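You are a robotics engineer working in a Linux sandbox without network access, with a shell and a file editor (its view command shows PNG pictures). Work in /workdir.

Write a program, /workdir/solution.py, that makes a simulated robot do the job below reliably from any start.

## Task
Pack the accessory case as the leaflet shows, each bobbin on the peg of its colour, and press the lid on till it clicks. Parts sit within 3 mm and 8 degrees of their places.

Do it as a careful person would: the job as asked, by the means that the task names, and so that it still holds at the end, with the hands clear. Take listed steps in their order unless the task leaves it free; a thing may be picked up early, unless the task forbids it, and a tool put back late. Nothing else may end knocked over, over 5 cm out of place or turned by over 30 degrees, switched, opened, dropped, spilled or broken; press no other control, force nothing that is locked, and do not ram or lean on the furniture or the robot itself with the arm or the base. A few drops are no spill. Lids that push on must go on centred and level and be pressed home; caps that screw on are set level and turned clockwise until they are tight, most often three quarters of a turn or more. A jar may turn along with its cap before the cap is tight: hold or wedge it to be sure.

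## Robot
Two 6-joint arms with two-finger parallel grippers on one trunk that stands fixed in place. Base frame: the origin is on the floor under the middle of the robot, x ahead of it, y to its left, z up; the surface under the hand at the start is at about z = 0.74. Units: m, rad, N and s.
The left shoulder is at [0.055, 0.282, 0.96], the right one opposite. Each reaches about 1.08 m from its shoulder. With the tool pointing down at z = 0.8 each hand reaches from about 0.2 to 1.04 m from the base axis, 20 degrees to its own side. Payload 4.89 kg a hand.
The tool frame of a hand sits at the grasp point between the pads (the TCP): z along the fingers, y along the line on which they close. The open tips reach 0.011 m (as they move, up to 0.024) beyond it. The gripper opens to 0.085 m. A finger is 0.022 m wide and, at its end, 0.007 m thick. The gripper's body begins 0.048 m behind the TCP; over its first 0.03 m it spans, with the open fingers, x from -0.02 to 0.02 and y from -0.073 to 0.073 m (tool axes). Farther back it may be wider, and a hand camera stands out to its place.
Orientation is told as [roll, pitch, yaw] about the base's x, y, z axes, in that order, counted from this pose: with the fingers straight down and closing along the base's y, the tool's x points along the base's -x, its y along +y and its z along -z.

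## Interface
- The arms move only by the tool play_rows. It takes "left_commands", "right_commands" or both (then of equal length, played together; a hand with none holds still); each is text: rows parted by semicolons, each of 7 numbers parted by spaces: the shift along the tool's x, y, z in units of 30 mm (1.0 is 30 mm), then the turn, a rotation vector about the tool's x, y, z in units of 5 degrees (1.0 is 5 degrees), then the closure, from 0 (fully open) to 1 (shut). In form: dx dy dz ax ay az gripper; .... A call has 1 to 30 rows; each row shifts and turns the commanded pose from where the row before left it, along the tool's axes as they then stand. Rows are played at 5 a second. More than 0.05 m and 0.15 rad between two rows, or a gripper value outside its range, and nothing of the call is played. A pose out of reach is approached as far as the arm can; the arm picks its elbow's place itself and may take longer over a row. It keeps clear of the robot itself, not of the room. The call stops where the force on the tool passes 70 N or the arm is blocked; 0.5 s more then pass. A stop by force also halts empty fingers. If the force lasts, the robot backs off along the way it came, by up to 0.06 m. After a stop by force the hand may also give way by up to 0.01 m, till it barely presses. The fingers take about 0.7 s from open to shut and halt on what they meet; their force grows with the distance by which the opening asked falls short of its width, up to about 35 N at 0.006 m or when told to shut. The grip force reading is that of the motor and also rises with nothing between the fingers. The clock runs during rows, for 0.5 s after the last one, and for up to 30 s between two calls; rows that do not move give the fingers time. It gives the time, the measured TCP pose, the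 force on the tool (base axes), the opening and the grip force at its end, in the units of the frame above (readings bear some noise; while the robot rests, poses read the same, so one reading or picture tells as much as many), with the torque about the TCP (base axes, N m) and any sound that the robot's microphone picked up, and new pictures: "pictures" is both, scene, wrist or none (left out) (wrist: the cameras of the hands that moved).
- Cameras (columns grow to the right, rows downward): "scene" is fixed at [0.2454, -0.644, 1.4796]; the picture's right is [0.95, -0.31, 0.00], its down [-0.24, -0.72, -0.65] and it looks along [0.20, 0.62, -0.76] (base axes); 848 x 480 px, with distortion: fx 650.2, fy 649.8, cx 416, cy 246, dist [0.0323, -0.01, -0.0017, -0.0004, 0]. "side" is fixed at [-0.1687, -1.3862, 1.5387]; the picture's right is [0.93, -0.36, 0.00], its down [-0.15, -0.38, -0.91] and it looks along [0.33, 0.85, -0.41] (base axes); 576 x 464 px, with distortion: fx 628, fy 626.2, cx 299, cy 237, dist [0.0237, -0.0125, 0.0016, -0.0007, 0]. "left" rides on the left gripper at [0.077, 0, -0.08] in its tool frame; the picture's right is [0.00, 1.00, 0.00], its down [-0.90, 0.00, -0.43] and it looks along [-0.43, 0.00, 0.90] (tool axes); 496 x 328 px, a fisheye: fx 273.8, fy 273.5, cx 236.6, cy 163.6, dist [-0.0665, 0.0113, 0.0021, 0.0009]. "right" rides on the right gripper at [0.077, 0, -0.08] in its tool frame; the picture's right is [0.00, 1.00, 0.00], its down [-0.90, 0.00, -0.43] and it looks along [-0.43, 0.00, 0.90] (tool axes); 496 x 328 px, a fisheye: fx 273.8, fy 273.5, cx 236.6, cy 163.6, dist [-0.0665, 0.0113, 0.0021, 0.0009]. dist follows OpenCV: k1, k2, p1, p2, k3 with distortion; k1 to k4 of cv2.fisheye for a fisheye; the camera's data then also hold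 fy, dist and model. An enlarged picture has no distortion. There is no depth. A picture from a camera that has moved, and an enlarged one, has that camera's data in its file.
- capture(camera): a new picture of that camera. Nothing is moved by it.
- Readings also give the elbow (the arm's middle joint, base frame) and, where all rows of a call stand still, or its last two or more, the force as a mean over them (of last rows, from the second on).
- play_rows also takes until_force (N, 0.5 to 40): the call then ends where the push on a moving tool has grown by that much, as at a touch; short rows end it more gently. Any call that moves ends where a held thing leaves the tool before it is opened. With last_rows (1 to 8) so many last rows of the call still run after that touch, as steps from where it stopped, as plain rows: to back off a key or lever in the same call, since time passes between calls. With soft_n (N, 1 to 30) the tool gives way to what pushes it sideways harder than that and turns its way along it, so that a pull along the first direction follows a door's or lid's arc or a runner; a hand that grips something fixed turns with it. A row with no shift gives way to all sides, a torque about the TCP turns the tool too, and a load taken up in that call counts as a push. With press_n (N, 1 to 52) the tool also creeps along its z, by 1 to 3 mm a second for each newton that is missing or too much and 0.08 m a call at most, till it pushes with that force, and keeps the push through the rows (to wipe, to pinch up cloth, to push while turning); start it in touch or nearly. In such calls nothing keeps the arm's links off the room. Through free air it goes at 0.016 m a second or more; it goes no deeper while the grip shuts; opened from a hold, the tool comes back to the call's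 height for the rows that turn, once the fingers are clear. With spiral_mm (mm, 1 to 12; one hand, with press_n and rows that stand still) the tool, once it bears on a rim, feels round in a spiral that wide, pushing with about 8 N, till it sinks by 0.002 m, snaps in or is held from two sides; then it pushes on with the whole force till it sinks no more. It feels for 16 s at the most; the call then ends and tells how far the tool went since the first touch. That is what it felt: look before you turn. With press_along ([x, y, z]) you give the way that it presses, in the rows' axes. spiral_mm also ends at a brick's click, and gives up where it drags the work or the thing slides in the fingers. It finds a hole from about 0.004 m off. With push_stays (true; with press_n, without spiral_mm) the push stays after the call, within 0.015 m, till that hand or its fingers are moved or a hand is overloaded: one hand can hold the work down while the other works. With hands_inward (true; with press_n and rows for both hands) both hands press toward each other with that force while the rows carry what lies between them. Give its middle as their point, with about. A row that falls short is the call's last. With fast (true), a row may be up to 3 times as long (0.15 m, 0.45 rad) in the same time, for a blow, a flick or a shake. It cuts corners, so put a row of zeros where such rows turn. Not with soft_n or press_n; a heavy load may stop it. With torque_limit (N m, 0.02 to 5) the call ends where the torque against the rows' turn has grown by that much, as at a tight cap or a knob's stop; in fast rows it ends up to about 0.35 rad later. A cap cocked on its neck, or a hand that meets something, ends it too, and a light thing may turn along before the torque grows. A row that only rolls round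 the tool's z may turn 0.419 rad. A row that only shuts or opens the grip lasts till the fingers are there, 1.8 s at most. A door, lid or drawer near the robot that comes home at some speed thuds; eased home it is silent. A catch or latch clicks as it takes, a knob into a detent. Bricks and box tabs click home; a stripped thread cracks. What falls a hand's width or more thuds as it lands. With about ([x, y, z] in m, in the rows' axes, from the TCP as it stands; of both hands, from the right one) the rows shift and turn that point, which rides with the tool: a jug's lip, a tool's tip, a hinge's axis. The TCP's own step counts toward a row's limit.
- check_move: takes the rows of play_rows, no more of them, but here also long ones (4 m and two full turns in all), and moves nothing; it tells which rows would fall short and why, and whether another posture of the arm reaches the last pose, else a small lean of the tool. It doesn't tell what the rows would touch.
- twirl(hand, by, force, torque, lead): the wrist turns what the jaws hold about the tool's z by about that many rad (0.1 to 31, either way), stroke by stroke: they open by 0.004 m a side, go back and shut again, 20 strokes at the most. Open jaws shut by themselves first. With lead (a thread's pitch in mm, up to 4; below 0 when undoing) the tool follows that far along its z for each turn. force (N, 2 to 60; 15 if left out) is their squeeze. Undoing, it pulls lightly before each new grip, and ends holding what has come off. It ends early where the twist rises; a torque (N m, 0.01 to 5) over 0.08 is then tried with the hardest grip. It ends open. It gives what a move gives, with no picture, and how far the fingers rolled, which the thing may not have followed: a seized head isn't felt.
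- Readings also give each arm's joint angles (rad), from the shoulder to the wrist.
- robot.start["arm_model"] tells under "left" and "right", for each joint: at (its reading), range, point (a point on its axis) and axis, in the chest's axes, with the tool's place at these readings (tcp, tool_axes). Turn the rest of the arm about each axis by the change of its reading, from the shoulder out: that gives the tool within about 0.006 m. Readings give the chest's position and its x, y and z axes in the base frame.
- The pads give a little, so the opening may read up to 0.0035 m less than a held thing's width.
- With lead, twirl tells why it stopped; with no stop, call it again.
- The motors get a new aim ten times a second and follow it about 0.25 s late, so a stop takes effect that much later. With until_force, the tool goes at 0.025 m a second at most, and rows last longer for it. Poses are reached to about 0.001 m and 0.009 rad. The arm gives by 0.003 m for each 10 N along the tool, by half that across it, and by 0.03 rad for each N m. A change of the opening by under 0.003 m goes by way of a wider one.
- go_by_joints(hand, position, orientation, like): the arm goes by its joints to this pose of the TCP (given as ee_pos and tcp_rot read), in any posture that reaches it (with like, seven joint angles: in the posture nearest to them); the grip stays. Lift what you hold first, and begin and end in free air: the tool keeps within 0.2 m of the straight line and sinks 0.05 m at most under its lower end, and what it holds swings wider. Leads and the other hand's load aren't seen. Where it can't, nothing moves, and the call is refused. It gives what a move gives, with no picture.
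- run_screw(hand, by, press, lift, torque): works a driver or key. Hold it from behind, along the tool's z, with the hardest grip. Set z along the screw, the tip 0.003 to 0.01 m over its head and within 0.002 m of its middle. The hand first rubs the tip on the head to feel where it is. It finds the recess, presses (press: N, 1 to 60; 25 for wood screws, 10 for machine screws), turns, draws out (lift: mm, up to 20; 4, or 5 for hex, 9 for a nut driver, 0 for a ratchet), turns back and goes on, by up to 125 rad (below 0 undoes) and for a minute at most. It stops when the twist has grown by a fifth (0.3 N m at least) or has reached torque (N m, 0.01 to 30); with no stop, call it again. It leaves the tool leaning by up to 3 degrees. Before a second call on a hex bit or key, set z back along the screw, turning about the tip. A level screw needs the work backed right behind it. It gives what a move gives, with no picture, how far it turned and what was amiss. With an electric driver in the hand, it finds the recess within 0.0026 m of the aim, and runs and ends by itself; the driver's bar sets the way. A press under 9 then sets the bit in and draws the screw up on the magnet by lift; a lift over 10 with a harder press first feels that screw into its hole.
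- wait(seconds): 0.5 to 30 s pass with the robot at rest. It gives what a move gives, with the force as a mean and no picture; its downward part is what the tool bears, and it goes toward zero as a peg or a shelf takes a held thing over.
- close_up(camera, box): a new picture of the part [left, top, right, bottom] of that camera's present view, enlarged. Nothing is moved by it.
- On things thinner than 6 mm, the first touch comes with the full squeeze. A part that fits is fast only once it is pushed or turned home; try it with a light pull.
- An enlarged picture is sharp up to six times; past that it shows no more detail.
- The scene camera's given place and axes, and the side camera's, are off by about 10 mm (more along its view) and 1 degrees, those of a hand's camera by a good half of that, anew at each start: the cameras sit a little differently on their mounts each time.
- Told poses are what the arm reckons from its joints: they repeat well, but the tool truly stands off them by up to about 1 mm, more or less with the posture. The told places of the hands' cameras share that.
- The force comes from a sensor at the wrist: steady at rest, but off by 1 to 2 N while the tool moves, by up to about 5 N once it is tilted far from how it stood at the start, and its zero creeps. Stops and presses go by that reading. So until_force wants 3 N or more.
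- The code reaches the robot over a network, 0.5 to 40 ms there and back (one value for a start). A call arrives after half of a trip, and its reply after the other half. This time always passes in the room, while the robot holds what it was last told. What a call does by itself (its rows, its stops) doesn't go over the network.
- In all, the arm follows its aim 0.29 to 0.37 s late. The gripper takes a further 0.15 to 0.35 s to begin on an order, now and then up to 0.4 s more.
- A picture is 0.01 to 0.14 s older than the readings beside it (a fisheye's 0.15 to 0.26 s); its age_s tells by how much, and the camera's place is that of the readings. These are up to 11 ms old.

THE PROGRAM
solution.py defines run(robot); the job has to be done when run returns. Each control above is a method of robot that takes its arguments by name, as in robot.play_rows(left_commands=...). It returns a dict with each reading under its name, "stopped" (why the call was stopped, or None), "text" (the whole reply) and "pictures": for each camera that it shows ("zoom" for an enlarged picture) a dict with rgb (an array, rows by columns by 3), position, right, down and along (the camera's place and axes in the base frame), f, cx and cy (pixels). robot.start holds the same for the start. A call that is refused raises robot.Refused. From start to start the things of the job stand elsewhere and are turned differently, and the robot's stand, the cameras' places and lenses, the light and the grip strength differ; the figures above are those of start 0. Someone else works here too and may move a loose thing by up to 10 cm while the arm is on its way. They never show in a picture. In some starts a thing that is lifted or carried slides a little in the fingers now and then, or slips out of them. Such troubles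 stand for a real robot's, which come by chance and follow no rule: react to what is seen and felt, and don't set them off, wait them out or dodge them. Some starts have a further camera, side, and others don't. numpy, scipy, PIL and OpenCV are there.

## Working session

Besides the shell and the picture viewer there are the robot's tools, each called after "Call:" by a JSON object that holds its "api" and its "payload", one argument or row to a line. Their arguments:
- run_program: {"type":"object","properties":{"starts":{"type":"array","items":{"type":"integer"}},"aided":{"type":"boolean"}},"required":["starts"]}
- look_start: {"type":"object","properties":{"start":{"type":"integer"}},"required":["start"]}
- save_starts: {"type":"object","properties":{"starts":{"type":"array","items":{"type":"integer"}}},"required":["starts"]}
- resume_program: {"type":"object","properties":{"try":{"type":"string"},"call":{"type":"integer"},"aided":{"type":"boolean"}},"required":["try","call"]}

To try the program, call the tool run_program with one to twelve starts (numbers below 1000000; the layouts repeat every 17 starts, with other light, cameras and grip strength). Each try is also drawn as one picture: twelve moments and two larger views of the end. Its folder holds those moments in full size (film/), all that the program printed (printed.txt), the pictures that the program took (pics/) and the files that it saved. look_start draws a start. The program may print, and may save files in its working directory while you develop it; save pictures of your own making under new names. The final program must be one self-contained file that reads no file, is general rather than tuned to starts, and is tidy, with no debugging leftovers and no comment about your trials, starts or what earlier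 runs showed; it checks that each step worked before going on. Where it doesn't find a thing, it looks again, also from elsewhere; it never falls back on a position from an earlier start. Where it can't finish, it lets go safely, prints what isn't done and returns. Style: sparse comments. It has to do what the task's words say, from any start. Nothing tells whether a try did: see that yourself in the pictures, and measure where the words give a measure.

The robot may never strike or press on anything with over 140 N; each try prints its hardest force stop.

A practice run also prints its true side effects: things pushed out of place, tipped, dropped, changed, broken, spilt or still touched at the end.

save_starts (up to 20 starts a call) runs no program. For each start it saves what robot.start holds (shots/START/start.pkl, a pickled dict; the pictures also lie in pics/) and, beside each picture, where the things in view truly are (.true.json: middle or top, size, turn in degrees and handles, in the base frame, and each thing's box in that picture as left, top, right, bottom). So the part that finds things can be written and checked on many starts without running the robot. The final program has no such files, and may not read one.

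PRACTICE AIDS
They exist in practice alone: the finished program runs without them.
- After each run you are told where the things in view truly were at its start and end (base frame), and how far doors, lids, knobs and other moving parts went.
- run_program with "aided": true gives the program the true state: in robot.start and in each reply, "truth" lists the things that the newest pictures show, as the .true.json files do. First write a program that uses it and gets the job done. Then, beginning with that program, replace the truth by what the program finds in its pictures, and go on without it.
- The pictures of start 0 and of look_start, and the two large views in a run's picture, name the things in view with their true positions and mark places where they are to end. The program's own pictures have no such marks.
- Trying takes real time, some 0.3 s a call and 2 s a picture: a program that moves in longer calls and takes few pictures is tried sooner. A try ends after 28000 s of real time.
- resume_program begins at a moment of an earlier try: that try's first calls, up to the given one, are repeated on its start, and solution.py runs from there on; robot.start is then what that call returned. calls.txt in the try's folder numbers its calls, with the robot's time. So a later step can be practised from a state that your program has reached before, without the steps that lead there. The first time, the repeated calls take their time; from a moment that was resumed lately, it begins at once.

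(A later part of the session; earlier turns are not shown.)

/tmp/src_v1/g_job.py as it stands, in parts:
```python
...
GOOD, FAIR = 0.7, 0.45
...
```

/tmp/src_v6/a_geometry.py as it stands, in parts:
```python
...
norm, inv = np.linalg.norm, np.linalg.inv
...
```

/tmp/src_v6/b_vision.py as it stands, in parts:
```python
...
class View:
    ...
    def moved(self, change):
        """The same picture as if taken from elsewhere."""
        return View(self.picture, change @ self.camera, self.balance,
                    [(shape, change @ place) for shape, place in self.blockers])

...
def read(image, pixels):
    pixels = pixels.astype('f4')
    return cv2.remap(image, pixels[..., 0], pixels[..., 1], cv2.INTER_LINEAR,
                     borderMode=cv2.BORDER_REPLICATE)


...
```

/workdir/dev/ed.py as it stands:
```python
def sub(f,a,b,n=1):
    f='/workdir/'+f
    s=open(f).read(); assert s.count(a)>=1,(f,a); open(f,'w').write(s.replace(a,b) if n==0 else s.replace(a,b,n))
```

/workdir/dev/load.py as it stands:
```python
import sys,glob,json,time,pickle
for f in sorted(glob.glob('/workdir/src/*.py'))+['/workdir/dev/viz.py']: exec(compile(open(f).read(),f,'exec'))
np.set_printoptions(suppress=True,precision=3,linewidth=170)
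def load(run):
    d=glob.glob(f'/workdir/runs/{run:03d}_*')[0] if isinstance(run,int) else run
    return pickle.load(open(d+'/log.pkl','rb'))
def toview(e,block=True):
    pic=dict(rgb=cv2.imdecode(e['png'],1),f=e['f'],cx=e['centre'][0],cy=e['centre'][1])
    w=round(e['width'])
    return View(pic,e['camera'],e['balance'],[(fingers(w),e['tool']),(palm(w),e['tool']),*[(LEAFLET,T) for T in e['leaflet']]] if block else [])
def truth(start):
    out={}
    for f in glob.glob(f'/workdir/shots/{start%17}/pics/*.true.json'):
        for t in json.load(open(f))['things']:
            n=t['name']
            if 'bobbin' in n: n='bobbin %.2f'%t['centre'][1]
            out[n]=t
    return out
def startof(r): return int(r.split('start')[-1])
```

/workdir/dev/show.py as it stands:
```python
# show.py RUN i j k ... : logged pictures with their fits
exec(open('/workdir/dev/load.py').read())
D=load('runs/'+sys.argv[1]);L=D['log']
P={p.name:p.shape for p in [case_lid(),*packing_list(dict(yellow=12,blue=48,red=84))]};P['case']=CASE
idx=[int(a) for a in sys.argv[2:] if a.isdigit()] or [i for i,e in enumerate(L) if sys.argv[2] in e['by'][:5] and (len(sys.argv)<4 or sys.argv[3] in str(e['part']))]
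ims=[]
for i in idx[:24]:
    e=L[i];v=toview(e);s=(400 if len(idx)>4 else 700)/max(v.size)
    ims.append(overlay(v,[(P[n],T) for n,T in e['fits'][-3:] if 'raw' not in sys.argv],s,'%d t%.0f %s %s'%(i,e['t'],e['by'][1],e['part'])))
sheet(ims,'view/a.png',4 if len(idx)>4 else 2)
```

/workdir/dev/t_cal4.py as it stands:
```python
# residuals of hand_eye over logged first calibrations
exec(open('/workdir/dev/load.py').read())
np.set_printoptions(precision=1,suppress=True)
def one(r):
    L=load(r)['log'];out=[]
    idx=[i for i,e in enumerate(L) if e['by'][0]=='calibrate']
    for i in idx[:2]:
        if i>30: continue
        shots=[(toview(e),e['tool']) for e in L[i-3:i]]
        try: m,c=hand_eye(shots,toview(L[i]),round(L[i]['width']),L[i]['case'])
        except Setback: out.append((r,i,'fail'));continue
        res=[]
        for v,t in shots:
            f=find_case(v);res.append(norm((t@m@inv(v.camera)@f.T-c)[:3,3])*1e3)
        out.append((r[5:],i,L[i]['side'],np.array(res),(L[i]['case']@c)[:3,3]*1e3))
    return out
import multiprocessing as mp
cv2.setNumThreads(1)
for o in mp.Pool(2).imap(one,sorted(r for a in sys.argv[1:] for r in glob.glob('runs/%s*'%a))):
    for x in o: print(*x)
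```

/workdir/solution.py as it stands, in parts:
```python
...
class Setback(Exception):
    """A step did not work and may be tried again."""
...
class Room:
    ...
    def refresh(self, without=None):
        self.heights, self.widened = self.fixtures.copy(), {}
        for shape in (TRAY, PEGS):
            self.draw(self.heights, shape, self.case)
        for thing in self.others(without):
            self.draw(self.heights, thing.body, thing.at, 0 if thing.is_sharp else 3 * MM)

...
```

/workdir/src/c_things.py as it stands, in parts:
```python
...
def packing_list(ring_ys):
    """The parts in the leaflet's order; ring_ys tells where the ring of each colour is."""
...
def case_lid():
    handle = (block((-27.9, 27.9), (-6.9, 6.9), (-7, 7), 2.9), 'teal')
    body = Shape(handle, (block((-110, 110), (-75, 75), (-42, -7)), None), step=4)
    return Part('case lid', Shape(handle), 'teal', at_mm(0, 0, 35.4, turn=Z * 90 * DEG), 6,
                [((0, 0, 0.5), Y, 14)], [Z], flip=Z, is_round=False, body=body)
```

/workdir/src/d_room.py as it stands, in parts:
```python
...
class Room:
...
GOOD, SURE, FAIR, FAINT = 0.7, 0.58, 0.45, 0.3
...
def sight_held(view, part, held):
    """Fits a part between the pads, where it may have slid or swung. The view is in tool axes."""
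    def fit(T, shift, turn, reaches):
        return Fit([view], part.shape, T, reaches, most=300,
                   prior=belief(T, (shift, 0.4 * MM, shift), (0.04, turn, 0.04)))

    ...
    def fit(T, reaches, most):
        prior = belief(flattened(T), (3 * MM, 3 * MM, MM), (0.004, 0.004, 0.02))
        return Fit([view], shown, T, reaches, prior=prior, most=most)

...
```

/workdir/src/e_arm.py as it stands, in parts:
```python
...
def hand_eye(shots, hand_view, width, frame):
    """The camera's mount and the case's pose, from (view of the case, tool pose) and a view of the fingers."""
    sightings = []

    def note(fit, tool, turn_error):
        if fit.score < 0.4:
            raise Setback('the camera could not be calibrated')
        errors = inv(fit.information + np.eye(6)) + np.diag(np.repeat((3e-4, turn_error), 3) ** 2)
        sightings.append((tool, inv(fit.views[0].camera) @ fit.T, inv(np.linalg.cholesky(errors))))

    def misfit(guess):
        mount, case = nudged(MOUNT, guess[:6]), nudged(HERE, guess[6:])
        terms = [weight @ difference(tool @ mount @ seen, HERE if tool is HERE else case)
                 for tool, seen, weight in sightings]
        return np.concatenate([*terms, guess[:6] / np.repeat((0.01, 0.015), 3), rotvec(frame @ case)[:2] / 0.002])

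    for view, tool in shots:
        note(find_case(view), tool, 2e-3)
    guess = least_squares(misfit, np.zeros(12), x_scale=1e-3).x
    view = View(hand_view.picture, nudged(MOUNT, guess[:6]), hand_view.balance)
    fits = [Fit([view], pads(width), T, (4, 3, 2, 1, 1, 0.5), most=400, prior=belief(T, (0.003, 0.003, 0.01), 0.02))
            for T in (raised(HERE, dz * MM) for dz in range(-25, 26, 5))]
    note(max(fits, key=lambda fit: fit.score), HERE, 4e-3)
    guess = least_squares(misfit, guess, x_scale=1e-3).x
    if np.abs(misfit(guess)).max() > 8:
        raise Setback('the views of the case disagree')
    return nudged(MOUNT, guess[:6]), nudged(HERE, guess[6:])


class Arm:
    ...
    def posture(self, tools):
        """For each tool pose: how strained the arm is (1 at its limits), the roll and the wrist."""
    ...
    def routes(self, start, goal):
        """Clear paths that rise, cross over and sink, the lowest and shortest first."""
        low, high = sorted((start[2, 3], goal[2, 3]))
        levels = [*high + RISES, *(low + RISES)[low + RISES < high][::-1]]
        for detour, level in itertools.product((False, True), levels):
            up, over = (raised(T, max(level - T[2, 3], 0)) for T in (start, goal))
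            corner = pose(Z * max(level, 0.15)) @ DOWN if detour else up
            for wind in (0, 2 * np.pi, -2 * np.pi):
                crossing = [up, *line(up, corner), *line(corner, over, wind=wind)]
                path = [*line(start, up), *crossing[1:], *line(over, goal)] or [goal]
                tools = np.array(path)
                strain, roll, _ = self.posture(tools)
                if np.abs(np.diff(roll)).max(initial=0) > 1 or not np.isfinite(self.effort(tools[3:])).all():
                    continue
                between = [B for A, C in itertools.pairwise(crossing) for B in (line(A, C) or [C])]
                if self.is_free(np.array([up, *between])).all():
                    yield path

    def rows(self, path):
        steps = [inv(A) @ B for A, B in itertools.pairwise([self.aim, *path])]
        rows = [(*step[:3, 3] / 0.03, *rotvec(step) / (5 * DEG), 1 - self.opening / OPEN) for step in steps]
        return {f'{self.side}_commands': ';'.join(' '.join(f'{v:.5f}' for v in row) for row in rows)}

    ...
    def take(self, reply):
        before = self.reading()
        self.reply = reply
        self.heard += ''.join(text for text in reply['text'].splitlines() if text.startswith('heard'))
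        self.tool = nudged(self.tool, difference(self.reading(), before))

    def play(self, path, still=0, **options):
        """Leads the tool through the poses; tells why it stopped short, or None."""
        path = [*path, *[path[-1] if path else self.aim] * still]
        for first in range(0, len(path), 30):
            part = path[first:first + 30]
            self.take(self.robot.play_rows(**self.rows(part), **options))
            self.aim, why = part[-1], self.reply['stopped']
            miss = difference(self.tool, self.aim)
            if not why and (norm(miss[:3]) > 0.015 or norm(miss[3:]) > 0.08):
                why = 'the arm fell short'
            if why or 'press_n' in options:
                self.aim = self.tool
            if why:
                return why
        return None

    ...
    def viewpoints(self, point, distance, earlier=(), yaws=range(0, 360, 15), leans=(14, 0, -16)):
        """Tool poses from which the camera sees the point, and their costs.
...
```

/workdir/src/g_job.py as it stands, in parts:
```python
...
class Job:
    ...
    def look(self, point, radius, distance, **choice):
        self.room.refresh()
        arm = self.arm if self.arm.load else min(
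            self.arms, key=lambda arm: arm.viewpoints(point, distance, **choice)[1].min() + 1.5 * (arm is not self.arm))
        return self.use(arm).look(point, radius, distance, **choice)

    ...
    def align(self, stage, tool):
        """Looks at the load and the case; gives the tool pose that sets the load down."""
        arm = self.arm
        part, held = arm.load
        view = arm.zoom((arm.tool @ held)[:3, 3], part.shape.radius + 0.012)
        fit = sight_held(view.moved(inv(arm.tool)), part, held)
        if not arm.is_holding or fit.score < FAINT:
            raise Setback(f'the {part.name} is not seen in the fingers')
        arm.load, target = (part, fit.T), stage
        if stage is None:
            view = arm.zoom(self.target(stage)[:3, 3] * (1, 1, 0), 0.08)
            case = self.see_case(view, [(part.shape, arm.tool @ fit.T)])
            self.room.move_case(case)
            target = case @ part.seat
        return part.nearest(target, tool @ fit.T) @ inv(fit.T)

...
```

```bash
cd /workdir; n(){ sed -E 's/ n[0-9]+ ?[0-9.]*s?//; s/ +$//' $1; }; diff <(n /tmp/p_new.txt) <(n /tmp/p_v7.txt) | grep '^[<>]' | cut -c1-130 | head -50
```

```text
<   tape measure      left w44/58 tilt 30 eye 45 room 6.0 tipdepth 1.9 seat |  tilt 30 eye 54 room 0.6
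>   tape measure      left w44/58 tilt 15 eye 72 room 6.2 tipdepth 0.1 seat |  tilt 15 eye 81 room 0.8
<   buttonhole slide  left w66/80 tilt 0 eye 71 room 1.5 tipdepth 6.0 STAGE |  tilt 0 eye 85 room 2.3up 1.00 at [-92. 207.]
>   buttonhole slide  left w66/80 tilt 0 eye 71 room 1.5 tipdepth 6.0 STAGE |  tilt 0 eye 85 room 2.3 up 1.00 at [-92. 207.]
<   copper thimble    left w17/31 tilt 8 eye 69 room 3.2 tipdepth 3.0 STAGE |  tilt 7 eye 84 room 3.9up -0.12 at [-92. 207.]
>   copper thimble    left w17/31 tilt 8 eye 69 room 3.2 tipdepth 3.0 STAGE |  tilt 7 eye 84 room 3.9 up -0.12 at [-92. 207.]
<   oil dropper       left w20/34 tilt 60 eye 121 room 9.4 tipdepth 9.0 seat |  tilt 30 eye 56 room 0.4
>   oil dropper       left w20/34 tilt 60 eye -3 room 18.4 tipdepth 4.5 seat |  tilt 30 eye 133 room 0.4
<   copper thimble    left w17/31 tilt 1 eye 91 room 3.3 tipdepth 6.0 seat |  tilt 0 eye 108 room 3.7
>   copper thimble    left w17/31 tilt 1 eye 94 room 3.3 tipdepth 6.0 seat |  tilt 0 eye 108 room 3.7
<   oil dropper       left w20/34 tilt 60 eye 108 room 8.7 tipdepth 9.0 seat |  tilt 30 eye 56 room 0.4
>   oil dropper       left w20/34 tilt 45 eye 9 room 11.2 tipdepth 11.5 seat |  tilt 45 eye 134 room 0.1
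<   tape measure      left w44/58 tilt 15 eye 76 room 8.0 tipdepth 1.9 seat |  tilt 30 eye 54 room 0.6
>   tape measure      left w44/58 tilt 8 eye 96 room 11.7 tipdepth 1.9 seat |  tilt 30 eye 131 room 0.6
<   copper thimble    left w17/31 tilt 1 eye 92 room 3.1 tipdepth 6.0 seat |  tilt 0 eye 108 room 3.7
>   copper thimble    left w17/31 tilt 1 eye 93 room 3.1 tipdepth 6.0 seat |  tilt 0 eye 108 room 3.7
<   oil dropper       left w20/34 tilt 60 eye 107 room 8.6 tipdepth 9.0 seat |  tilt 30 eye 56 room 0.4
>   oil dropper       left w20/34 tilt 45 eye 17 room 10.8 tipdepth 5.1 seat |  tilt 45 eye 134 room 0.1
<   red bobbin        left w20/34 tilt 1 eye 97 room 9.4 tipdepth 4.0 seat |  tilt 0 eye 106 room 1.9
>   red bobbin        left w20/34 tilt 1 eye 100 room 9.2 tipdepth 4.0 seat |  tilt 0 eye 106 room 1.9
<   spool stopper     left w14/28 tilt 0 eye 82 room 5.6 tipdepth 3.0 seat |  tilt 0 eye 110 room 5.5
<   tape measure      left w44/58 tilt 20 eye 88 room 3.5 tipdepth 1.5 seat |  tilt 0 eye 103 room 1.0
>   spool stopper     left w14/28 tilt 0 eye 81 room 5.6 tipdepth 3.0 seat |  tilt 0 eye 110 room 5.5
>   tape measure      left w44/58 tilt 20 eye 104 room 6.5 tipdepth 1.5 seat |  tilt 0 eye 103 room 1.0
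<   needle tube       left w16/30 tilt 0 eye 97 room 8.4 tipdepth 3.0 seat |  tilt 0 eye 103 room -1.0
>   needle tube       left w16/30 tilt 0 eye 98 room 8.4 tipdepth 3.0 seat |  tilt 0 eye 103 room -1.0
<   oil dropper       left w20/34 tilt 60 eye 130 room 18.2 tipdepth 4.5 seat |  tilt 30 eye 56 room 0.4
>   oil dropper       left w20/34 tilt 45 eye 30 room 20.5 tipdepth 5.1 seat |  tilt 45 eye 134 room 0.1
<   oil dropper       right w20/34 tilt 60 eye 129 room 17.7 tipdepth 4.5 seat |  tilt 30 eye 56 room 0.4
>   oil dropper       right w20/34 tilt 45 eye 30 room 20.0 tipdepth 5.1 seat |  tilt 45 eye 134 room 0.1
<   blue bobbin       left w20/34 tilt 1 eye 98 room 9.4 tipdepth 4.0 seat |  tilt 0 eye 106 room 1.9
>   blue bobbin       left w20/34 tilt 1 eye 100 room 9.4 tipdepth 4.0 seat |  tilt 0 eye 106 room 1.9
<   cleaning brush    left w76/85 tilt 0 eye 68 room 1.5 tipdepth 4.0 STAGE |  tilt 0 eye 81 room 2.0up 0.00 at [-79. 257.]
<   cleaning brush    left w76/85 tilt 60 eye 110 room 2.6 tipdepth -0.5 STAGE |  tilt 30 eye 34 room 1.3up 1.00 at [-18. 190.]
>   cleaning brush    left w76/85 tilt 0 eye 68 room 1.5 tipdepth 4.0 STAGE |  tilt 0 eye 81 room 2.0 up 0.00 at [-79. 257.]
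>   cleaning brush    left w76/85 tilt 60 eye 110 room 2.6 tipdepth -0.5 STAGE |  tilt 30 eye 34 room 1.3 up 1.00 at [-18. 190.]
<   oil dropper       right w20/34 tilt 60 eye 117 room 5.2 tipdepth 4.5 seat |  tilt 30 eye 56 room 0.4
>   oil dropper       right w20/34 tilt 45 eye 18 room 7.6 tipdepth 5.1 seat |  tilt 45 eye 134 room 0.1
<   oil dropper       left w20/34 tilt 60 eye 130 room 17.8 tipdepth 6.0 seat |  tilt 30 eye 55 room -0.9
>   oil dropper       right w20/34 tilt 46 eye 29 room 17.1 tipdepth 5.1 seat |  tilt 45 eye 134 room 0.1
<   spool stopper     left w14/28 tilt 0 eye 94 room 5.1 tipdepth 3.0 seat |  tilt 0 eye 110 room 5.5
>   spool stopper     left w14/28 tilt 0 eye 95 room 5.1 tipdepth 3.0 seat |  tilt 0 eye 110 room 5.5
```

```bash
cd /workdir; cp /tmp/src_v6/f_plan.py src/f_plan.py; python - <<'EOF'
exec(open('dev/ed.py').read())
sub('dev/t_cal4.py',"out.append((r[5:],i,L[i]['side'],np.array(res),","out.append((r[5:],i,L[i]['side'],'%.1f'%MAXR[-1],np.array(res),")
sub('dev/t_cal4.py',"def one(r):","""MAXR=[];_ls=least_squares
def least_squares(*a,**k):
    r=_ls(*a,**k);MAXR.append(np.abs(r.fun).max());return r
def one(r):""")
EOF
OMP_NUM_THREADS=1 timeout 550 python dev/t_cal4.py 010 011 014 | cut -c1-60
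```

```text
010_start34 4 left 0.6 [0.2 0.3 0.1] [471.1   5.2 768.2]
010_start36 4 left 0.7 [0.2 0.5 0.2] [619.3  55.  768. ]
010_start37 4 left 1.0 [0.2 0.3 0.1] [469.    5.6 768.3]
010_start40 4 left 0.8 [0.1 0.2 0.4] [670.5  55.8 769. ]
010_start44 4 left 0.9 [0.3 0.5 0.1] [519.2 106.7 768.1]
010_start49 4 left 0.7 [0.3 0.2 0.3] [670.6   4.9 768.1]
010_start49 20 right 1.0 [0.4 0.3 0.1] [669.5   5.6 767.7]
011_start35 4 left 0.7 [0.1 0.4 0.2] [571.6  55.5 768. ]
011_start38 4 left 0.8 [0.2 0.3 0.1] [519.7 -94.8 768. ]
011_start39 4 left 0.7 [0.2 0.2 0.2] [669.6 -46.9 768.3]
011_start39 18 right 0.6 [0.2 0.1 0.1] [670.2 -45.1 768.3]
011_start41 4 left 0.9 [0.3 0.5 0.1] [519.8 -95.4 768.1]
011_start42 4 left 0.9 [0.4 0.4 0. ] [521.2   7.2 767.8]
011_start43 4 left 0.8 [0.3 0.2 0.5] [570.  105.8 767.7]
011_start45 4 left 1.2 [0.4 0.3 0.5] [520.    4.5 765.3]
011_start46 4 left 0.6 [0.3 0.3 0.1] [469.3   4.6 767.7]
011_start47 4 left 1.0 [0.3 0.3 0.4] [569.9   4.2 768.4]
011_start48 4 left 0.6 [0.2 0.3 0.1] [520.  -45.4 768.1]
011_start50 4 left 0.8 [0.2 0.2 0.3] [620.5 -96.5 768.4]
011_start50 18 right 0.8 [0.3 0.2 0.1] [620.1 -95.9 768.1]
011_start66 4 left 0.8 [0.2 0.3 0.3] [669.    6.6 767.5]
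011_start66 20 right 1.1 [0.2 0.4 0.1] [668.8   4.1 767. ]
014_start51 4 left 0.7 [0.3 0.3 0.1] [470.2   5.4 768.3]
014_start53 4 left 0.5 [0.1 0.2 0.2] [620.   56.3 768.1]
014_start56 4 left 1.3 [0.1 0.2 0.3] [670.8 -44.5 767.6]
014_start56 18 right 0.7 [0.2 0.4 0.1] [670.7 -45.9 767.8]
014_start58 4 left 0.7 [0.4 0.3 0.2] [519.2 -95.7 768.1]
014_start60 4 left 0.7 [0.2 0.2 0.4] [569.4 103.9 768. ]
014_start66 4 left 0.9 [0.2 0.2 0.4] [669.    6.6 767.5]
014_start66 20 right 1.1 [0.2 0.4 0.1] [668.8   3.8 767.1]
```

```bash
cd /workdir; sed -i 's/misfit(guess)).max() > 8:/misfit(guess)).max() > 6:/' src/e_arm.py; python build.py log x_tip; python -c "
import ast;ast.parse(open('solution.py').read())"
```

```text
1930 lines
```

Call:
{"api": "run_program", "payload": {
  "starts": [45,38,66],
  "aided": true
}}

```text
start 45: the program ran to its end; ended at 1195 s after 671 calls; force stops 0; side effects: none; picture: runs/018_start45/film.png
truly, at the start (base frame, m): plastic bobbin middle [0.39, 0.045, 0.767], turned -90.0 degrees; plastic bobbin middle [0.39, -0.015, 0.767], turned -90.0 degrees; plastic bobbin middle [0.39, 0.105, 0.767], turned -90.0 degrees; spool stopper middle [0.303, 0.151, 0.748], turned -58.0 degrees; copper thimble middle [0.35, 0.009, 0.763], turned -97.0 degrees; tape measure middle [0.497, 0.334, 0.755], turned -49.0 degrees; oil dropper middle [0.363, 0.249, 0.789], turned 174.0 degrees; needle tube middle [0.58, 0.255, 0.765], turned 127.0 degrees; buttonhole slide middle [0.423, 0.231, 0.761], turned -112.0 degrees; cleaning brush middle [0.496, 0.203, 0.76], turned -38.0 degrees; case lid middle [0.413, -0.276, 0.777], turned -37.0 degrees; accessory case middle [0.52, 0.005, 0.767], turned -90.0 degrees; accessory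 board middle [0.475, 0.005, 0.753], turned -90.0 degrees; accessory leaflet middle [0.752, 0.036, 0.873], turned -94.0 degrees
truly, at the end (base frame, m): plastic bobbin middle [0.514, 0.089, 0.774], turned -74.0 degrees; plastic bobbin middle [0.514, 0.053, 0.774], turned -25.0 degrees; plastic bobbin middle [0.514, 0.017, 0.774], turned 13.0 degrees; spool stopper middle [0.564, 0.021, 0.776], turned -63.0 degrees; copper thimble middle [0.472, 0.089, 0.778], turned -75.0 degrees; tape measure middle [0.563, 0.077, 0.77], turned -98.0 degrees; oil dropper middle [0.564, -0.052, 0.772], turned -180.0 degrees; needle tube middle [0.514, -0.053, 0.77], turned 0.0 degrees; buttonhole slide middle [0.473, 0.029, 0.77], turned -90.0 degrees; cleaning brush middle [0.472, -0.056, 0.769], turned -90.0 degrees; case lid middle [0.52, 0.005, 0.786], turned 90.0 degrees
t 1195 cpu 96

start 38: the program ran to its end; ended at 991 s after 561 calls; force stops 0; side effects: none; picture: runs/018_start38/film.png
truly, at the start (base frame, m): plastic bobbin middle [0.39, -0.055, 0.767], turned -90.0 degrees; plastic bobbin middle [0.39, -0.115, 0.767], turned -90.0 degrees; plastic bobbin middle [0.39, 0.005, 0.767], turned -90.0 degrees; spool stopper middle [0.468, 0.151, 0.761], turned -14.0 degrees; copper thimble middle [0.347, -0.101, 0.763], turned -109.0 degrees; tape measure middle [0.545, 0.251, 0.748], turned 8.0 degrees; oil dropper middle [0.345, 0.019, 0.789], turned 84.0 degrees; needle tube middle [0.58, 0.155, 0.765], turned 139.0 degrees; buttonhole slide middle [0.433, 0.232, 0.757], turned -97.0 degrees; cleaning brush middle [0.365, 0.195, 0.76], turned -128.0 degrees; case lid middle [0.435, -0.341, 0.777], turned -171.0 degrees; accessory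 leaflet middle [0.785, -0.116, 0.873], turned -92.0 degrees; accessory case middle [0.52, -0.095, 0.767], turned -90.0 degrees; accessory board middle [0.475, -0.095, 0.753], turned -90.0 degrees
truly, at the end (base frame, m): plastic bobbin middle [0.514, -0.01, 0.774], turned 56.0 degrees; plastic bobbin middle [0.514, -0.046, 0.774], turned 59.0 degrees; plastic bobbin middle [0.514, -0.082, 0.774], turned 3.0 degrees; spool stopper middle [0.564, -0.078, 0.776], turned 86.0 degrees; copper thimble middle [0.472, -0.01, 0.778], turned -20.0 degrees; tape measure middle [0.564, -0.022, 0.77], turned -179.0 degrees; oil dropper middle [0.564, -0.152, 0.772], turned 179.0 degrees; needle tube middle [0.514, -0.152, 0.77], turned 180.0 degrees; buttonhole slide middle [0.472, -0.07, 0.77], turned -90.0 degrees; cleaning brush middle [0.472, -0.156, 0.769], turned -91.0 degrees; case lid middle [0.52, -0.094, 0.786], turned -90.0 degrees
t 992 cpu 84

start 66: the program ran to its end; ended at 1350 s after 740 calls; force stops 0; side effects: none; picture: runs/018_start66/film.png
truly, at the start (base frame, m): plastic bobbin middle [0.54, 0.045, 0.767], turned -90.0 degrees; plastic bobbin middle [0.54, -0.015, 0.767], turned -90.0 degrees; plastic bobbin middle [0.54, 0.105, 0.767], turned -90.0 degrees; spool stopper middle [0.467, 0.017, 0.757], turned 121.0 degrees; copper thimble middle [0.687, 0.357, 0.75], turned -150.0 degrees; tape measure middle [0.467, 0.297, 0.758], turned 102.0 degrees; oil dropper middle [0.477, 0.119, 0.789], turned -120.0 degrees; needle tube middle [0.73, 0.255, 0.765], turned 155.0 degrees; buttonhole slide middle [0.551, 0.186, 0.761], turned -118.0 degrees; cleaning brush middle [0.788, -0.011, 0.746], turned -98.0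 degrees; case lid middle [0.644, -0.262, 0.777], turned 176.0 degrees; accessory board middle [0.625, 0.005, 0.753], turned -90.0 degrees; accessory case middle [0.67, 0.005, 0.767], turned -90.0 degrees
truly, at the end (base frame, m): plastic bobbin middle [0.664, 0.089, 0.774], turned -45.0 degrees; plastic bobbin middle [0.664, 0.053, 0.774], turned 12.0 degrees; plastic bobbin middle [0.664, 0.017, 0.774], turned -71.0 degrees; spool stopper middle [0.714, 0.021, 0.776], turned 86.0 degrees; copper thimble middle [0.622, 0.089, 0.778], turned -20.0 degrees; tape measure middle [0.714, 0.077, 0.77], turned -3.0 degrees; oil dropper middle [0.714, -0.052, 0.772], turned 0.0 degrees; needle tube middle [0.664, -0.053, 0.77], turned 0.0 degrees; buttonhole slide middle [0.622, 0.029, 0.77], turned -90.0 degrees; cleaning brush middle [0.622, -0.057, 0.769], turned -90.0 degrees; case lid middle [0.67, 0.005, 0.786], turned 90.0 degrees
t 1350 cpu 115  measure: tape measure is not seen in the fingers;  measure: tape measure is not seen in the fingers;  measure: tape measure is not seen in the fingers
```

```bash
cd /workdir; grep -n "pack \|!!\|TIP" runs/018_start66/trace.txt | cut -c1-150 | head -40; for r in 45 38 66; do grep -A0 "press_n': 10" runs/018_start$r/trace.txt | wc -l; grep "calibrate case" runs/018_start$r/trace.txt; done
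```

```text
39: 109.4 pack oil dropper
73: 173.8 pack spool stopper
81: 184.1     TIP spool stopper [ 0.8  0.  -0.6]
152: 334.0 pack tape measure
160: 345.8     TIP tape measure [1. 0. 0.]
170: 367.6     !! align Setback('the tape measure is not seen in the fingers')
174: 373.9     !! align Setback('the tape measure is not seen in the fingers')
178: 380.3     !! align Setback('the tape measure is not seen in the fingers')
227: 450.3 pack yellow bobbin
263: 510.9 pack blue bobbin
297: 567.7 pack red bobbin
305: 576.8     TIP red bobbin [1. 0. 0.]
354: 658.8 pack needle tube
388: 704.3 pack cleaning brush
396: 713.6     TIP cleaning brush [0. 1. 0.]
467: 842.5 pack buttonhole slide
475: 852.3     TIP buttonhole slide [0. 1. 0.]
498: 904.4     TIP buttonhole slide [-0. -0. -1.]
591:1089.1 pack copper thimble
599:1099.2     TIP copper thimble [ 1.   0.  -0.1]
622:1145.8     TIP copper thimble [-0. -0. -1.]
712:1292.7 pack case lid
9
  20.6 -> calibrate case [520.1   4.5 765.3] z[  0   0 100] mount [  5.3   0.1 -12.4]mm [-0.1 -0.2 -0.3]deg
  47.5 -> calibrate case [521.2   4.8 768.4] z[  0   0 100] mount [-8.8 -0.1  9.1]mm [ 0.2  0.3 -0.1]deg
3
  18.9 -> calibrate case [519.6 -94.8 768. ] z[  0   0 100] mount [-5.  -3.   7.6]mm [-0.5 -0.3 -0.1]deg
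  45.9 -> calibrate case [520.6 -94.3 768. ] z[  0   0 100] mount [ 1.5 -0.6  0.7]mm [-0.3 -0.1  0.1]deg
1
  20.9 -> calibrate case [669.    6.5 767.6] z[  0   0 100] mount [3.3 1.4 8.2]mm [-0.   0.5 -0. ]deg
  48.6 -> calibrate case [669.    3.9 767. ] z[  0   0 100] mount [  7.4  -0.8 -11.3]mm [ 0.2 -0.6  0.3]deg
```

```bash
cd /workdir; sed -n 160,226p runs/018_start66/trace.txt | sed -E "s/ +/ /g" | cut -c1-190
```

```text
 345.8 TIP tape measure [1. 0. 0.]
 352.2 -> approach left w44 STAGE [-77. 257. 7.] z[ 0 100 0] tool [-203.3 289.5 7.4] z[-46 22 -86]
 352.2 pic 50 left
 352.2 pick fit score 0.90 0.89 [-0. 0.2 0.2]mm [-0. -0.1 0.4]deg 
 356.5 -> play {'until_force': 5} | None | at [-195.9 285.7 21.8] F[ 0.2 -0.1 0.5] w51.2 | 
 359.0 -> play {'until_force': 5} | None | at [-203.3 289.8 7.7] F[ 0.2 -0.4 0.7] w51.2 | 
 361.6 -> grip asked 35.0 width 43.7 force 39.8
 361.6 place [-77. 257. 7.] z[ 0 100 0]
 367.6 pic 51 left
 367.6 -> sight_held score 0.00 [-0.7 0.1 0.6]mm [ 0.9 -0.5 -0.2]deg
 367.6 !! align Setback('the tape measure is not seen in the fingers')
 369.8 -> grip asked 35.0 width 43.7 force 39.7
 373.9 pic 52 left
 373.9 -> sight_held score 0.05 [-0.7 0.1 0.7]mm [ 0.9 -0.5 -0.2]deg
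 373.9 !! align Setback('the tape measure is not seen in the fingers')
 376.1 -> grip asked 35.0 width 43.7 force 39.8
 380.3 pic 53 left
 380.3 -> sight_held score 0.06 [-0.7 0. 0.6]mm [ 0.9 -0.6 -0.2]deg
 380.3 !! align Setback('the tape measure is not seen in the fingers')
 382.5 -> grip asked 35.0 width 43.7 force 40.0
 382.5 recover 
 383.8 -> grip asked 35.0 width 43.7 force 39.3
 383.8 place [-133. -119. 7.] z[71 71 0]
 389.0 pic 54 left
 389.0 -> sight_held score 0.77 [-0.6 -0. 0.5]mm [ 0.9 -0.7 -0. ]deg
 389.0 -> align [0.5 0.6 0.3]mm [ 0.5 -0.5 0.4]deg goal [-122.2 -108.1 15.5] z[-34 -35 -87]
 391.8 pic 55 left
 391.8 -> sight_held score 0.79 [-0. -0. 0.]mm [ 0.5 0. -0.2]deg
 391.8 -> align [0. 0. 0.]mm [-0. 0. 0.1]deg goal [-122.2 -108. 15.5] z[-34 -35 -87]
 395.7 -> play {'until_force': 4} | None | at [-121.7 -107.5 15.8] F[-0.1 0.3 3.6] w43.7 | 
 397.4 -> grip asked 51.0 width 50.7 force 0.0
 399.9 review 
 403.6 pic 56 left
 403.6 -> sight blue bobbin n1 merit 0.82 [-130.7 -19.1 -1.5] z[ 15 -12 98]
 403.6 locate tape measure
 407.1 pic 57 left
 407.1 -> sight tape measure n1 merit 0.97 [-133. -117.8 6.9] z[70 71 0]
 412.8 pic 58 left
 412.8 -> sight tape measure n2 merit 0.91 [-132.6 -117.7 7.1] z[70 71 0]
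 412.8 -> is_seated False tape measure [-177.2 -189.7 4.6]mm [-64.1 63.1 0. ]deg
 412.8 pick [-132.6 -117.7 7.1] z[70 71 0]
 419.3 -> approach left w44 seat tool [-118.9 -103.7 15.2] z[-50 -50 -71]
 419.3 pic 59 left
 419.3 pick fit score 0.96 0.95 [ 0.4 -0.4 -0.2]mm [-0. 0. -0.]deg 
 423.6 -> play {'until_force': 5} | None | at [-110.9 -95.4 26.4] F[0.4 0.7 0.8] w58.0 | 
 426.1 -> play {'until_force': 5} | None | at [-118.8 -103.5 14.9] F[0.4 0. 0.8] w58.0 | 
 428.6 -> grip asked 35.0 width 43.7 force 40.0
 428.6 place None
 434.7 pic 60 left
 434.7 -> sight_held score 0.90 [-0.2 -0.1 0.3]mm [-0.3 -0.3 0.2]deg
 434.7 pic 61 left
 434.7 -> sight_case [1.3 0.1 0.5]mm [-0.1 0.1 0. ]deg
 434.7 -> align [ 0.4 -0. 0.4]mm [-0.5 -0.1 0. ]deg goal [40.9 65. 22.4] z[ 35 61 -71]
 437.5 pic 62 left
 437.5 -> sight_held score 0.89 [ 0. -0. 0.]mm [-0.1 -0. -0.1]deg
 437.5 pic 63 left
 437.5 -> sight_case [1.1 0.2 0.6]mm [-0.1 0.1 0. ]deg
 437.5 -> align [-0.2 0.1 0.2]mm [ 0. -0. 0.]deg goal [40.8 65.1 22.6] z[ 35 61 -71]
 441.5 -> play {'until_force': 4} | stopped in row 8 (left hand): the force on the tool changed by as much as was asked; the commanded pose now lies on the row's line, as far along as the to
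 443.2 -> grip asked 51.0 width 51.2 force 0.1
 445.7 pic 64 left
 445.7 -> sight_case [1. 0.1 0.5]mm [-0. 0.1 0. ]deg
 445.7 locate tape measure
 450.3 pic 65 left
 450.3 -> sight_case [0.7 0.3 0.3]mm [0. 0. 0.]deg
 450.3 -> sight tape measure n2 merit 0.85 [45.1 71.8 2.6] z[ 0 0 100]
 450.3 -> is_seated True tape measure [ 0.1 -0.4 0.1]mm [ 0.2 -0.1 0. ]deg
```

```bash
cd /workdir; OMP_NUM_THREADS=1 python dev/show.py 018_start66 51 54
```

```text
(no output)
```

View /workdir/view/a.png

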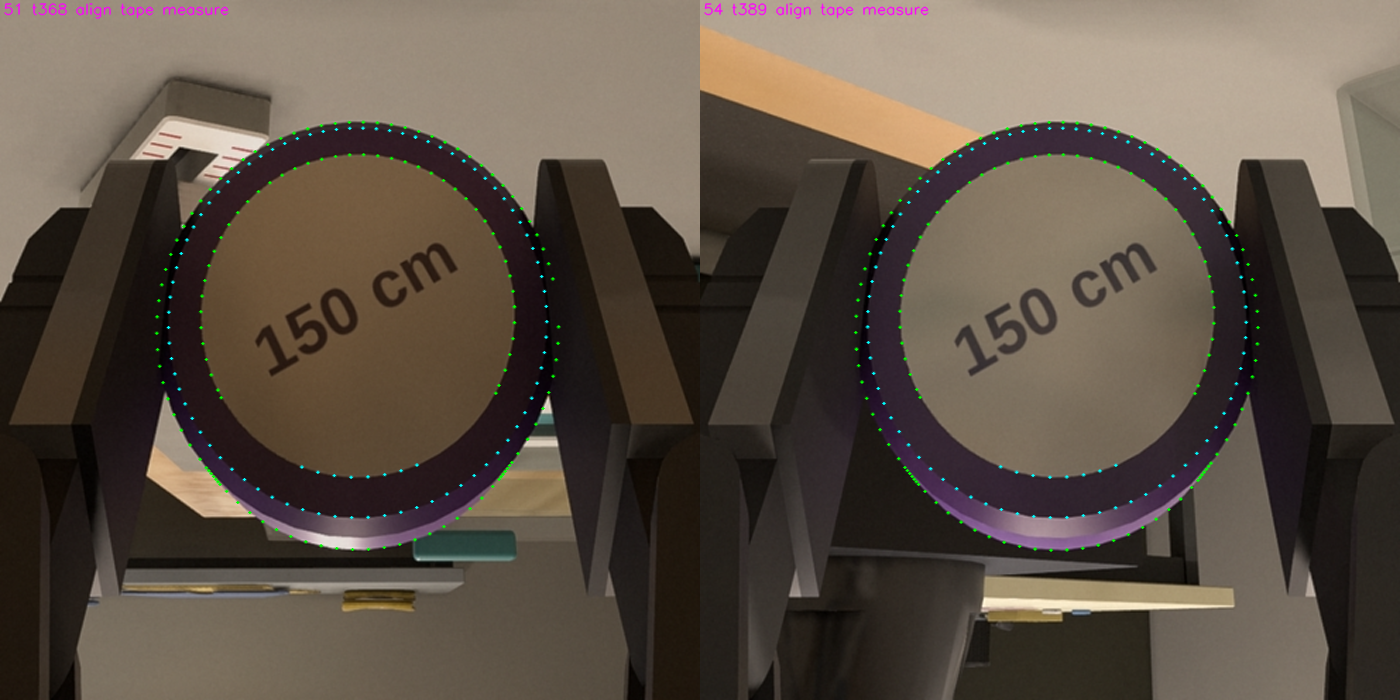

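```bash
cd /workdir; python - <<'EOF'
exec(open('dev/ed.py').read())
sub('src/g_job.py','if not arm.is_holding or fit.score < FAINT:','if not arm.is_holding or (fit.score < FAINT and fit.edge_score < GOOD):')
exec(open('/workdir/dev/load.py').read())
P={p.name:p for p in [case_lid(),*packing_list(dict(yellow=12,blue=48,red=84))]}
L=load('runs/018_start66')['log']
for i in (51,52,53):
    e=L[i];p=P[e['load'][0]];f=sight_held(toview(e).moved(inv(e['tool'])),p,e['load'][1]);print(i,f.score,f.edge_score)
EOF
cat src/a_geometry.py; awk 'length>118{print FILENAME": "FNR": "length}' src/*.py; grep -n "#" src/*.py
```

```text
51 0.0 0.9444230906523332
52 0.04513090708976478 0.9469695355507188
53 0.06459535199369026 0.9466471463747859
"""Packs the sewing accessory case in the leaflet's order and presses its lid on.

Every thing has a small model of convex solids that is fitted to enlarged pictures from the
hand cameras. Poses are 4 x 4 matrices in the frame of the case as first seen, whose z = 0 is the
top of its insert. Models and finger openings are written in mm, all else is in m.
"""
import contextlib
import copy
import itertools
from collections import namedtuple
from functools import cache, cached_property

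import cv2
import numpy as np
from scipy.optimize import least_squares
from scipy.spatial import ConvexHull
from scipy.spatial.transform import Rotation

MM = 0.001
DEG = np.pi / 180
X, Y, Z = np.eye(3)
norm, inv = np.linalg.norm, np.linalg.inv


class Setback(Exception):
    """A step did not work and may be tried again."""


# ---------------------------------------------------------------- poses and shapes

def pose(at=(0, 0, 0), turn=(0, 0, 0)):
    T = np.eye(4)
    T[:3, :3] = turn if np.ndim(turn) == 2 else Rotation.from_rotvec(turn).as_matrix()
    T[:3, 3] = at
    return T


def spin(axis, by):
    return pose(turn=axis * by)


def carry(T, points):
    return points @ T[:3, :3].T + T[:3, 3]


def rotvec(R):
    return Rotation.from_matrix(R[:3, :3]).as_rotvec()


def unit(v):
    return v / np.maximum(norm(v, axis=-1, keepdims=True), 1e-12)


def difference(A, B):
    """Shift and turn that take pose B to pose A."""
    return np.r_[A[:3, 3] - B[:3, 3], rotvec(A[:3, :3] @ B[:3, :3].T)]


def is_near(A, B, shift, turn):
    step = difference(A, B)
    return norm(step[:3]) < shift and norm(step[3:]) < turn


def nudged(T, step):
    return pose(T[:3, 3] + step[:3], Rotation.from_rotvec(step[3:]).as_matrix() @ T[:3, :3])


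def swing(a, b):
    """The smallest turn from direction a to direction b."""
    axis = np.cross(a, b)
    square = np.cross(a, X if abs(a[0]) < 0.9 else Y)
    return spin(unit(axis if norm(axis) > 1e-9 else square), np.arctan2(norm(axis), a @ b))


def angle(a, b):
    return np.arccos(np.clip(a @ b, -1, 1))


def raised(T, height):
    return pose(Z * height) @ T


def flattened(T):
    return pose((*T[:2, 3], 0), Z * np.arctan2(T[1, 0], T[0, 0]))


def thinned(points, cell):
    return points[np.unique(np.floor(points / cell), axis=0, return_index=True)[1]]


def ring(radius, z, x=0, y=0, n=32):
    a = np.arange(n) * 2 * np.pi / n
    return np.c_[x + radius * np.cos(a), y + radius * np.sin(a), np.full(n, z)]


def lathe(*profile, x=0, y=0, n=32):
    return np.vstack([ring(r, z, x, y, n) for r, z in profile])


def block(xs, ys, zs, rounding=0):
    corners = np.array(list(itertools.product(xs, ys, zs)), float)
    if not rounding:
        return corners
    outward = np.sign(corners - corners.mean(0)) * rounding
    ways = unit(np.array([way for way in itertools.product((0, 1, 2), repeat=3) if 2 in way], float))
    return np.vstack([corners + outward * (way - 1) for way in ways])


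def pocket(x, *widths, z=-1.2):
    """Outline along y, from (y, half width) in rising y; counter-clockwise like a ring."""
    return np.array([(x + w, y, z) for y, w in widths] + [(x - w, y, z) for y, w in widths[::-1]])


def chamfer(outline):
    """The upper edge of the bevel that rises from a sunken outline."""
    after = unit(np.cross(np.roll(outline, -1, 0) - outline, Z))
    before = np.roll(after, 1, 0)
    return outline - outline[:, 2:] * ((before + after) / (1 + (before * after).sum(1, keepdims=True)) + Z)


class Shape:
    """Convex solids (corners, colour) and flat marks (outline, dark inside or not), in mm.

    The marks can be made out where a pixel is narrower than grain.
    """

    def __init__(self, *solids, marks=(), grain=np.inf, step=1.5):
        self.solids, self.grain, self.planes, edges, spots = solids, grain * MM, [], [], []
        self.colours = [colour for _, colour in solids]
        rng = np.random.default_rng(0)
        for index, (corners, _) in enumerate(solids):
            hull = ConvexHull(corners)
            normals = hull.equations[:, :3]
            self.planes.append(np.unique(hull.equations.round(6), axis=0) * [1, 1, 1, MM])
            for i, (face, others) in enumerate(zip(hull.simplices, hull.neighbors)):
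                for k, j in enumerate(others):
                    if j > i and normals[i] @ normals[j] < 0.9999:
                        edges += self.sample(*corners[np.delete(face, k)], normals[i], normals[j],
                                             index, 0, step)
                a, b, c = corners[face]
                count = int(norm(np.cross(b - a, c - a)) / 2 / (1.6 * step) ** 2 + rng.random())
                spots += [[*p * MM, *normals[i], index]
                          for p in rng.dirichlet([1.5] * 3, count) @ corners[face]]
        for outline, dark_inside in marks:
            for a, b in zip(outline, np.roll(outline, -1, 0)):
                if norm(b - a) > 1:
                    edges += self.sample(a, b, Z, Z, -1, 1 if dark_inside else -1, step)
        self.edges, self.spots = np.array(edges), np.array(spots).reshape(-1, 7)
        self.corners = np.vstack([s[0] for s in solids] + [m[0] for m in marks]) * MM
        self.middle = (self.corners.min(0) + self.corners.max(0)) / 2
        self.radius = norm(self.corners - self.middle, axis=1).max()
        self.skin = np.vstack([self.edges[:, :3], self.spots[:, :3]])

    @cached_property
    def centroid(self):
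        solids = [corners * MM for corners, _ in self.solids]
        return np.average([s.mean(0) for s in solids], 0, [ConvexHull(s).volume for s in solids])

    @staticmethod
    def sample(a, b, n1, n2, solid, sense, step):
        count = max(1, round(norm(b - a) / step))
        return [[*(a + (b - a) * (i + 0.5) / count) * MM, *unit(b - a), *n1, *n2, solid, sense]
                for i in range(count)]

    def hides(self, points, eye):
        hidden = np.zeros(len(points), bool)
        near = norm(np.cross(unit(points - eye), self.middle - eye), axis=1) < self.radius
        for planes in self.planes if near.any() else ():
            here = points[near] @ planes[:, :3].T + planes[:, 3]
            there = planes[:, :3] @ eye + planes[:, 3]
            cut = here / (here - there + 1e-15)
            enter = np.where(here > 0, np.where(there > 0, 2, cut), 0).max(1)
            leave = np.where((here <= 0) & (there > 0), cut, 1).min(1)
            hidden[near] |= enter < leave
        return hidden

    def distance(self, points):
        """A lower bound of each point's distance from the solids, below 0 inside."""
        return np.min([(points @ p[:, :3].T + p[:, 3]).max(1) for p in self.planes], axis=0)


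src/g_job.py: 29: 120
src/a_geometry.py:29:# ---------------------------------------------------------------- poses and shapes
src/b_vision.py:1:# ---------------------------------------------------------------- pictures and model fitting
src/b_vision.py:3:# Hue from, hue to, least saturation, after white balance.
src/c_things.py:1:# ---------------------------------------------------------------- the things of the job
src/d_room.py:1:# ---------------------------------------------------------------- what stands where
src/d_room.py:114:# ---------------------------------------------------------------- finding things
src/e_arm.py:1:# ---------------------------------------------------------------- an arm and its camera
src/f_plan.py:1:# ---------------------------------------------------------------- choosing how to hold and carry
src/g_job.py:1:# ---------------------------------------------------------------- the job
```

```bash
cd /workdir; cat > dev/unused.py <<'EOF'
import ast,re,glob,collections,builtins
src='\n'.join(open(f).read() for f in sorted(glob.glob('/workdir/src/*.py')))
t=ast.parse(src);defs=set();words=collections.Counter(re.findall(r'[A-Za-z_]\w*',src))
for n in ast.walk(t):
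    if isinstance(n,(ast.FunctionDef,ast.ClassDef)): defs.add(n.name)
    elif isinstance(n,ast.Name) and isinstance(n.ctx,ast.Store): defs.add(n.id)
    elif isinstance(n,ast.Attribute) and isinstance(n.ctx,ast.Store): defs.add(n.attr)
    elif isinstance(n,ast.alias): defs.add((n.asname or n.name).split('.')[0])
    elif isinstance(n,ast.arg): defs.add(n.arg)
    elif isinstance(n,ast.ExceptHandler) and n.name: defs.add(n.name)
print('once:',sorted(d for d in defs if words[d]==1))
print('undefined:',sorted({n.id for n in ast.walk(t) if isinstance(n,ast.Name) and isinstance(n.ctx,ast.Load)}-defs-set(dir(builtins))))
for f in ast.walk(t):
    if isinstance(f,ast.FunctionDef):
        st={n.id for n in ast.walk(f) if isinstance(n,ast.Name) and isinstance(n.ctx,ast.Store)}|{a.arg for a in f.args.args}
        ld={n.id for n in ast.walk(f) if isinstance(n,ast.Name) and isinstance(n.ctx,ast.Load)}
        if st-ld-{'_','self'}: print(f.name,st-ld-{'_','self'})
EOF
python dev/unused.py
```

```text
once: ['run']
undefined: []
routes {'strain'}
```

```bash
cd /workdir; python - <<'EOF'
exec(open('dev/ed.py').read())
sub('src/e_arm.py','strain, roll, _ = self.posture(tools)','roll = self.posture(tools)[1]')
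sub('src/e_arm.py','''            self.take(self.robot.play_rows(**self.rows(part), **options))
''','''            try:
                self.take(self.robot.play_rows(**self.rows(part), **options))
            except self.robot.Refused as refusal:
                raise Setback(f'a move was refused: {refusal}') from None
''')
sub('src/g_job.py','''        self.room.refresh()
        arm = self.arm if self.arm.load else min(
            self.arms, key=lambda arm: arm.viewpoints(point, distance, **choice)[1].min() + 1.5 * (arm is not self.arm))
        return''','''        def cost(arm):
            return arm.viewpoints(point, distance, **choice)[1].min() + 1.5 * (arm is not self.arm)

        self.room.refresh()
        arm = self.arm if self.arm.load else min(self.arms, key=cost)
        return''')
EOF
python dev/unused.py; python build.py; python -c "
import importlib.util as u;s=u.spec_from_file_location('s','solution.py');m=u.module_from_spec(s);s.loader.exec_module(m);print(m.run)"; grep -n "open(\|pickle\|truth\|print(" solution.py; cp -r src /tmp/src_v7; md5sum solution.py
```

```text
once: ['run']
undefined: []
1766 lines
<function run at 0x7f5050ee13a0>
1763:        print(f'Not in place: {", ".join(job.undone())} ({reason})')
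8fdf845caa04cde8ed61ec29ed33cf5b  solution.py
```

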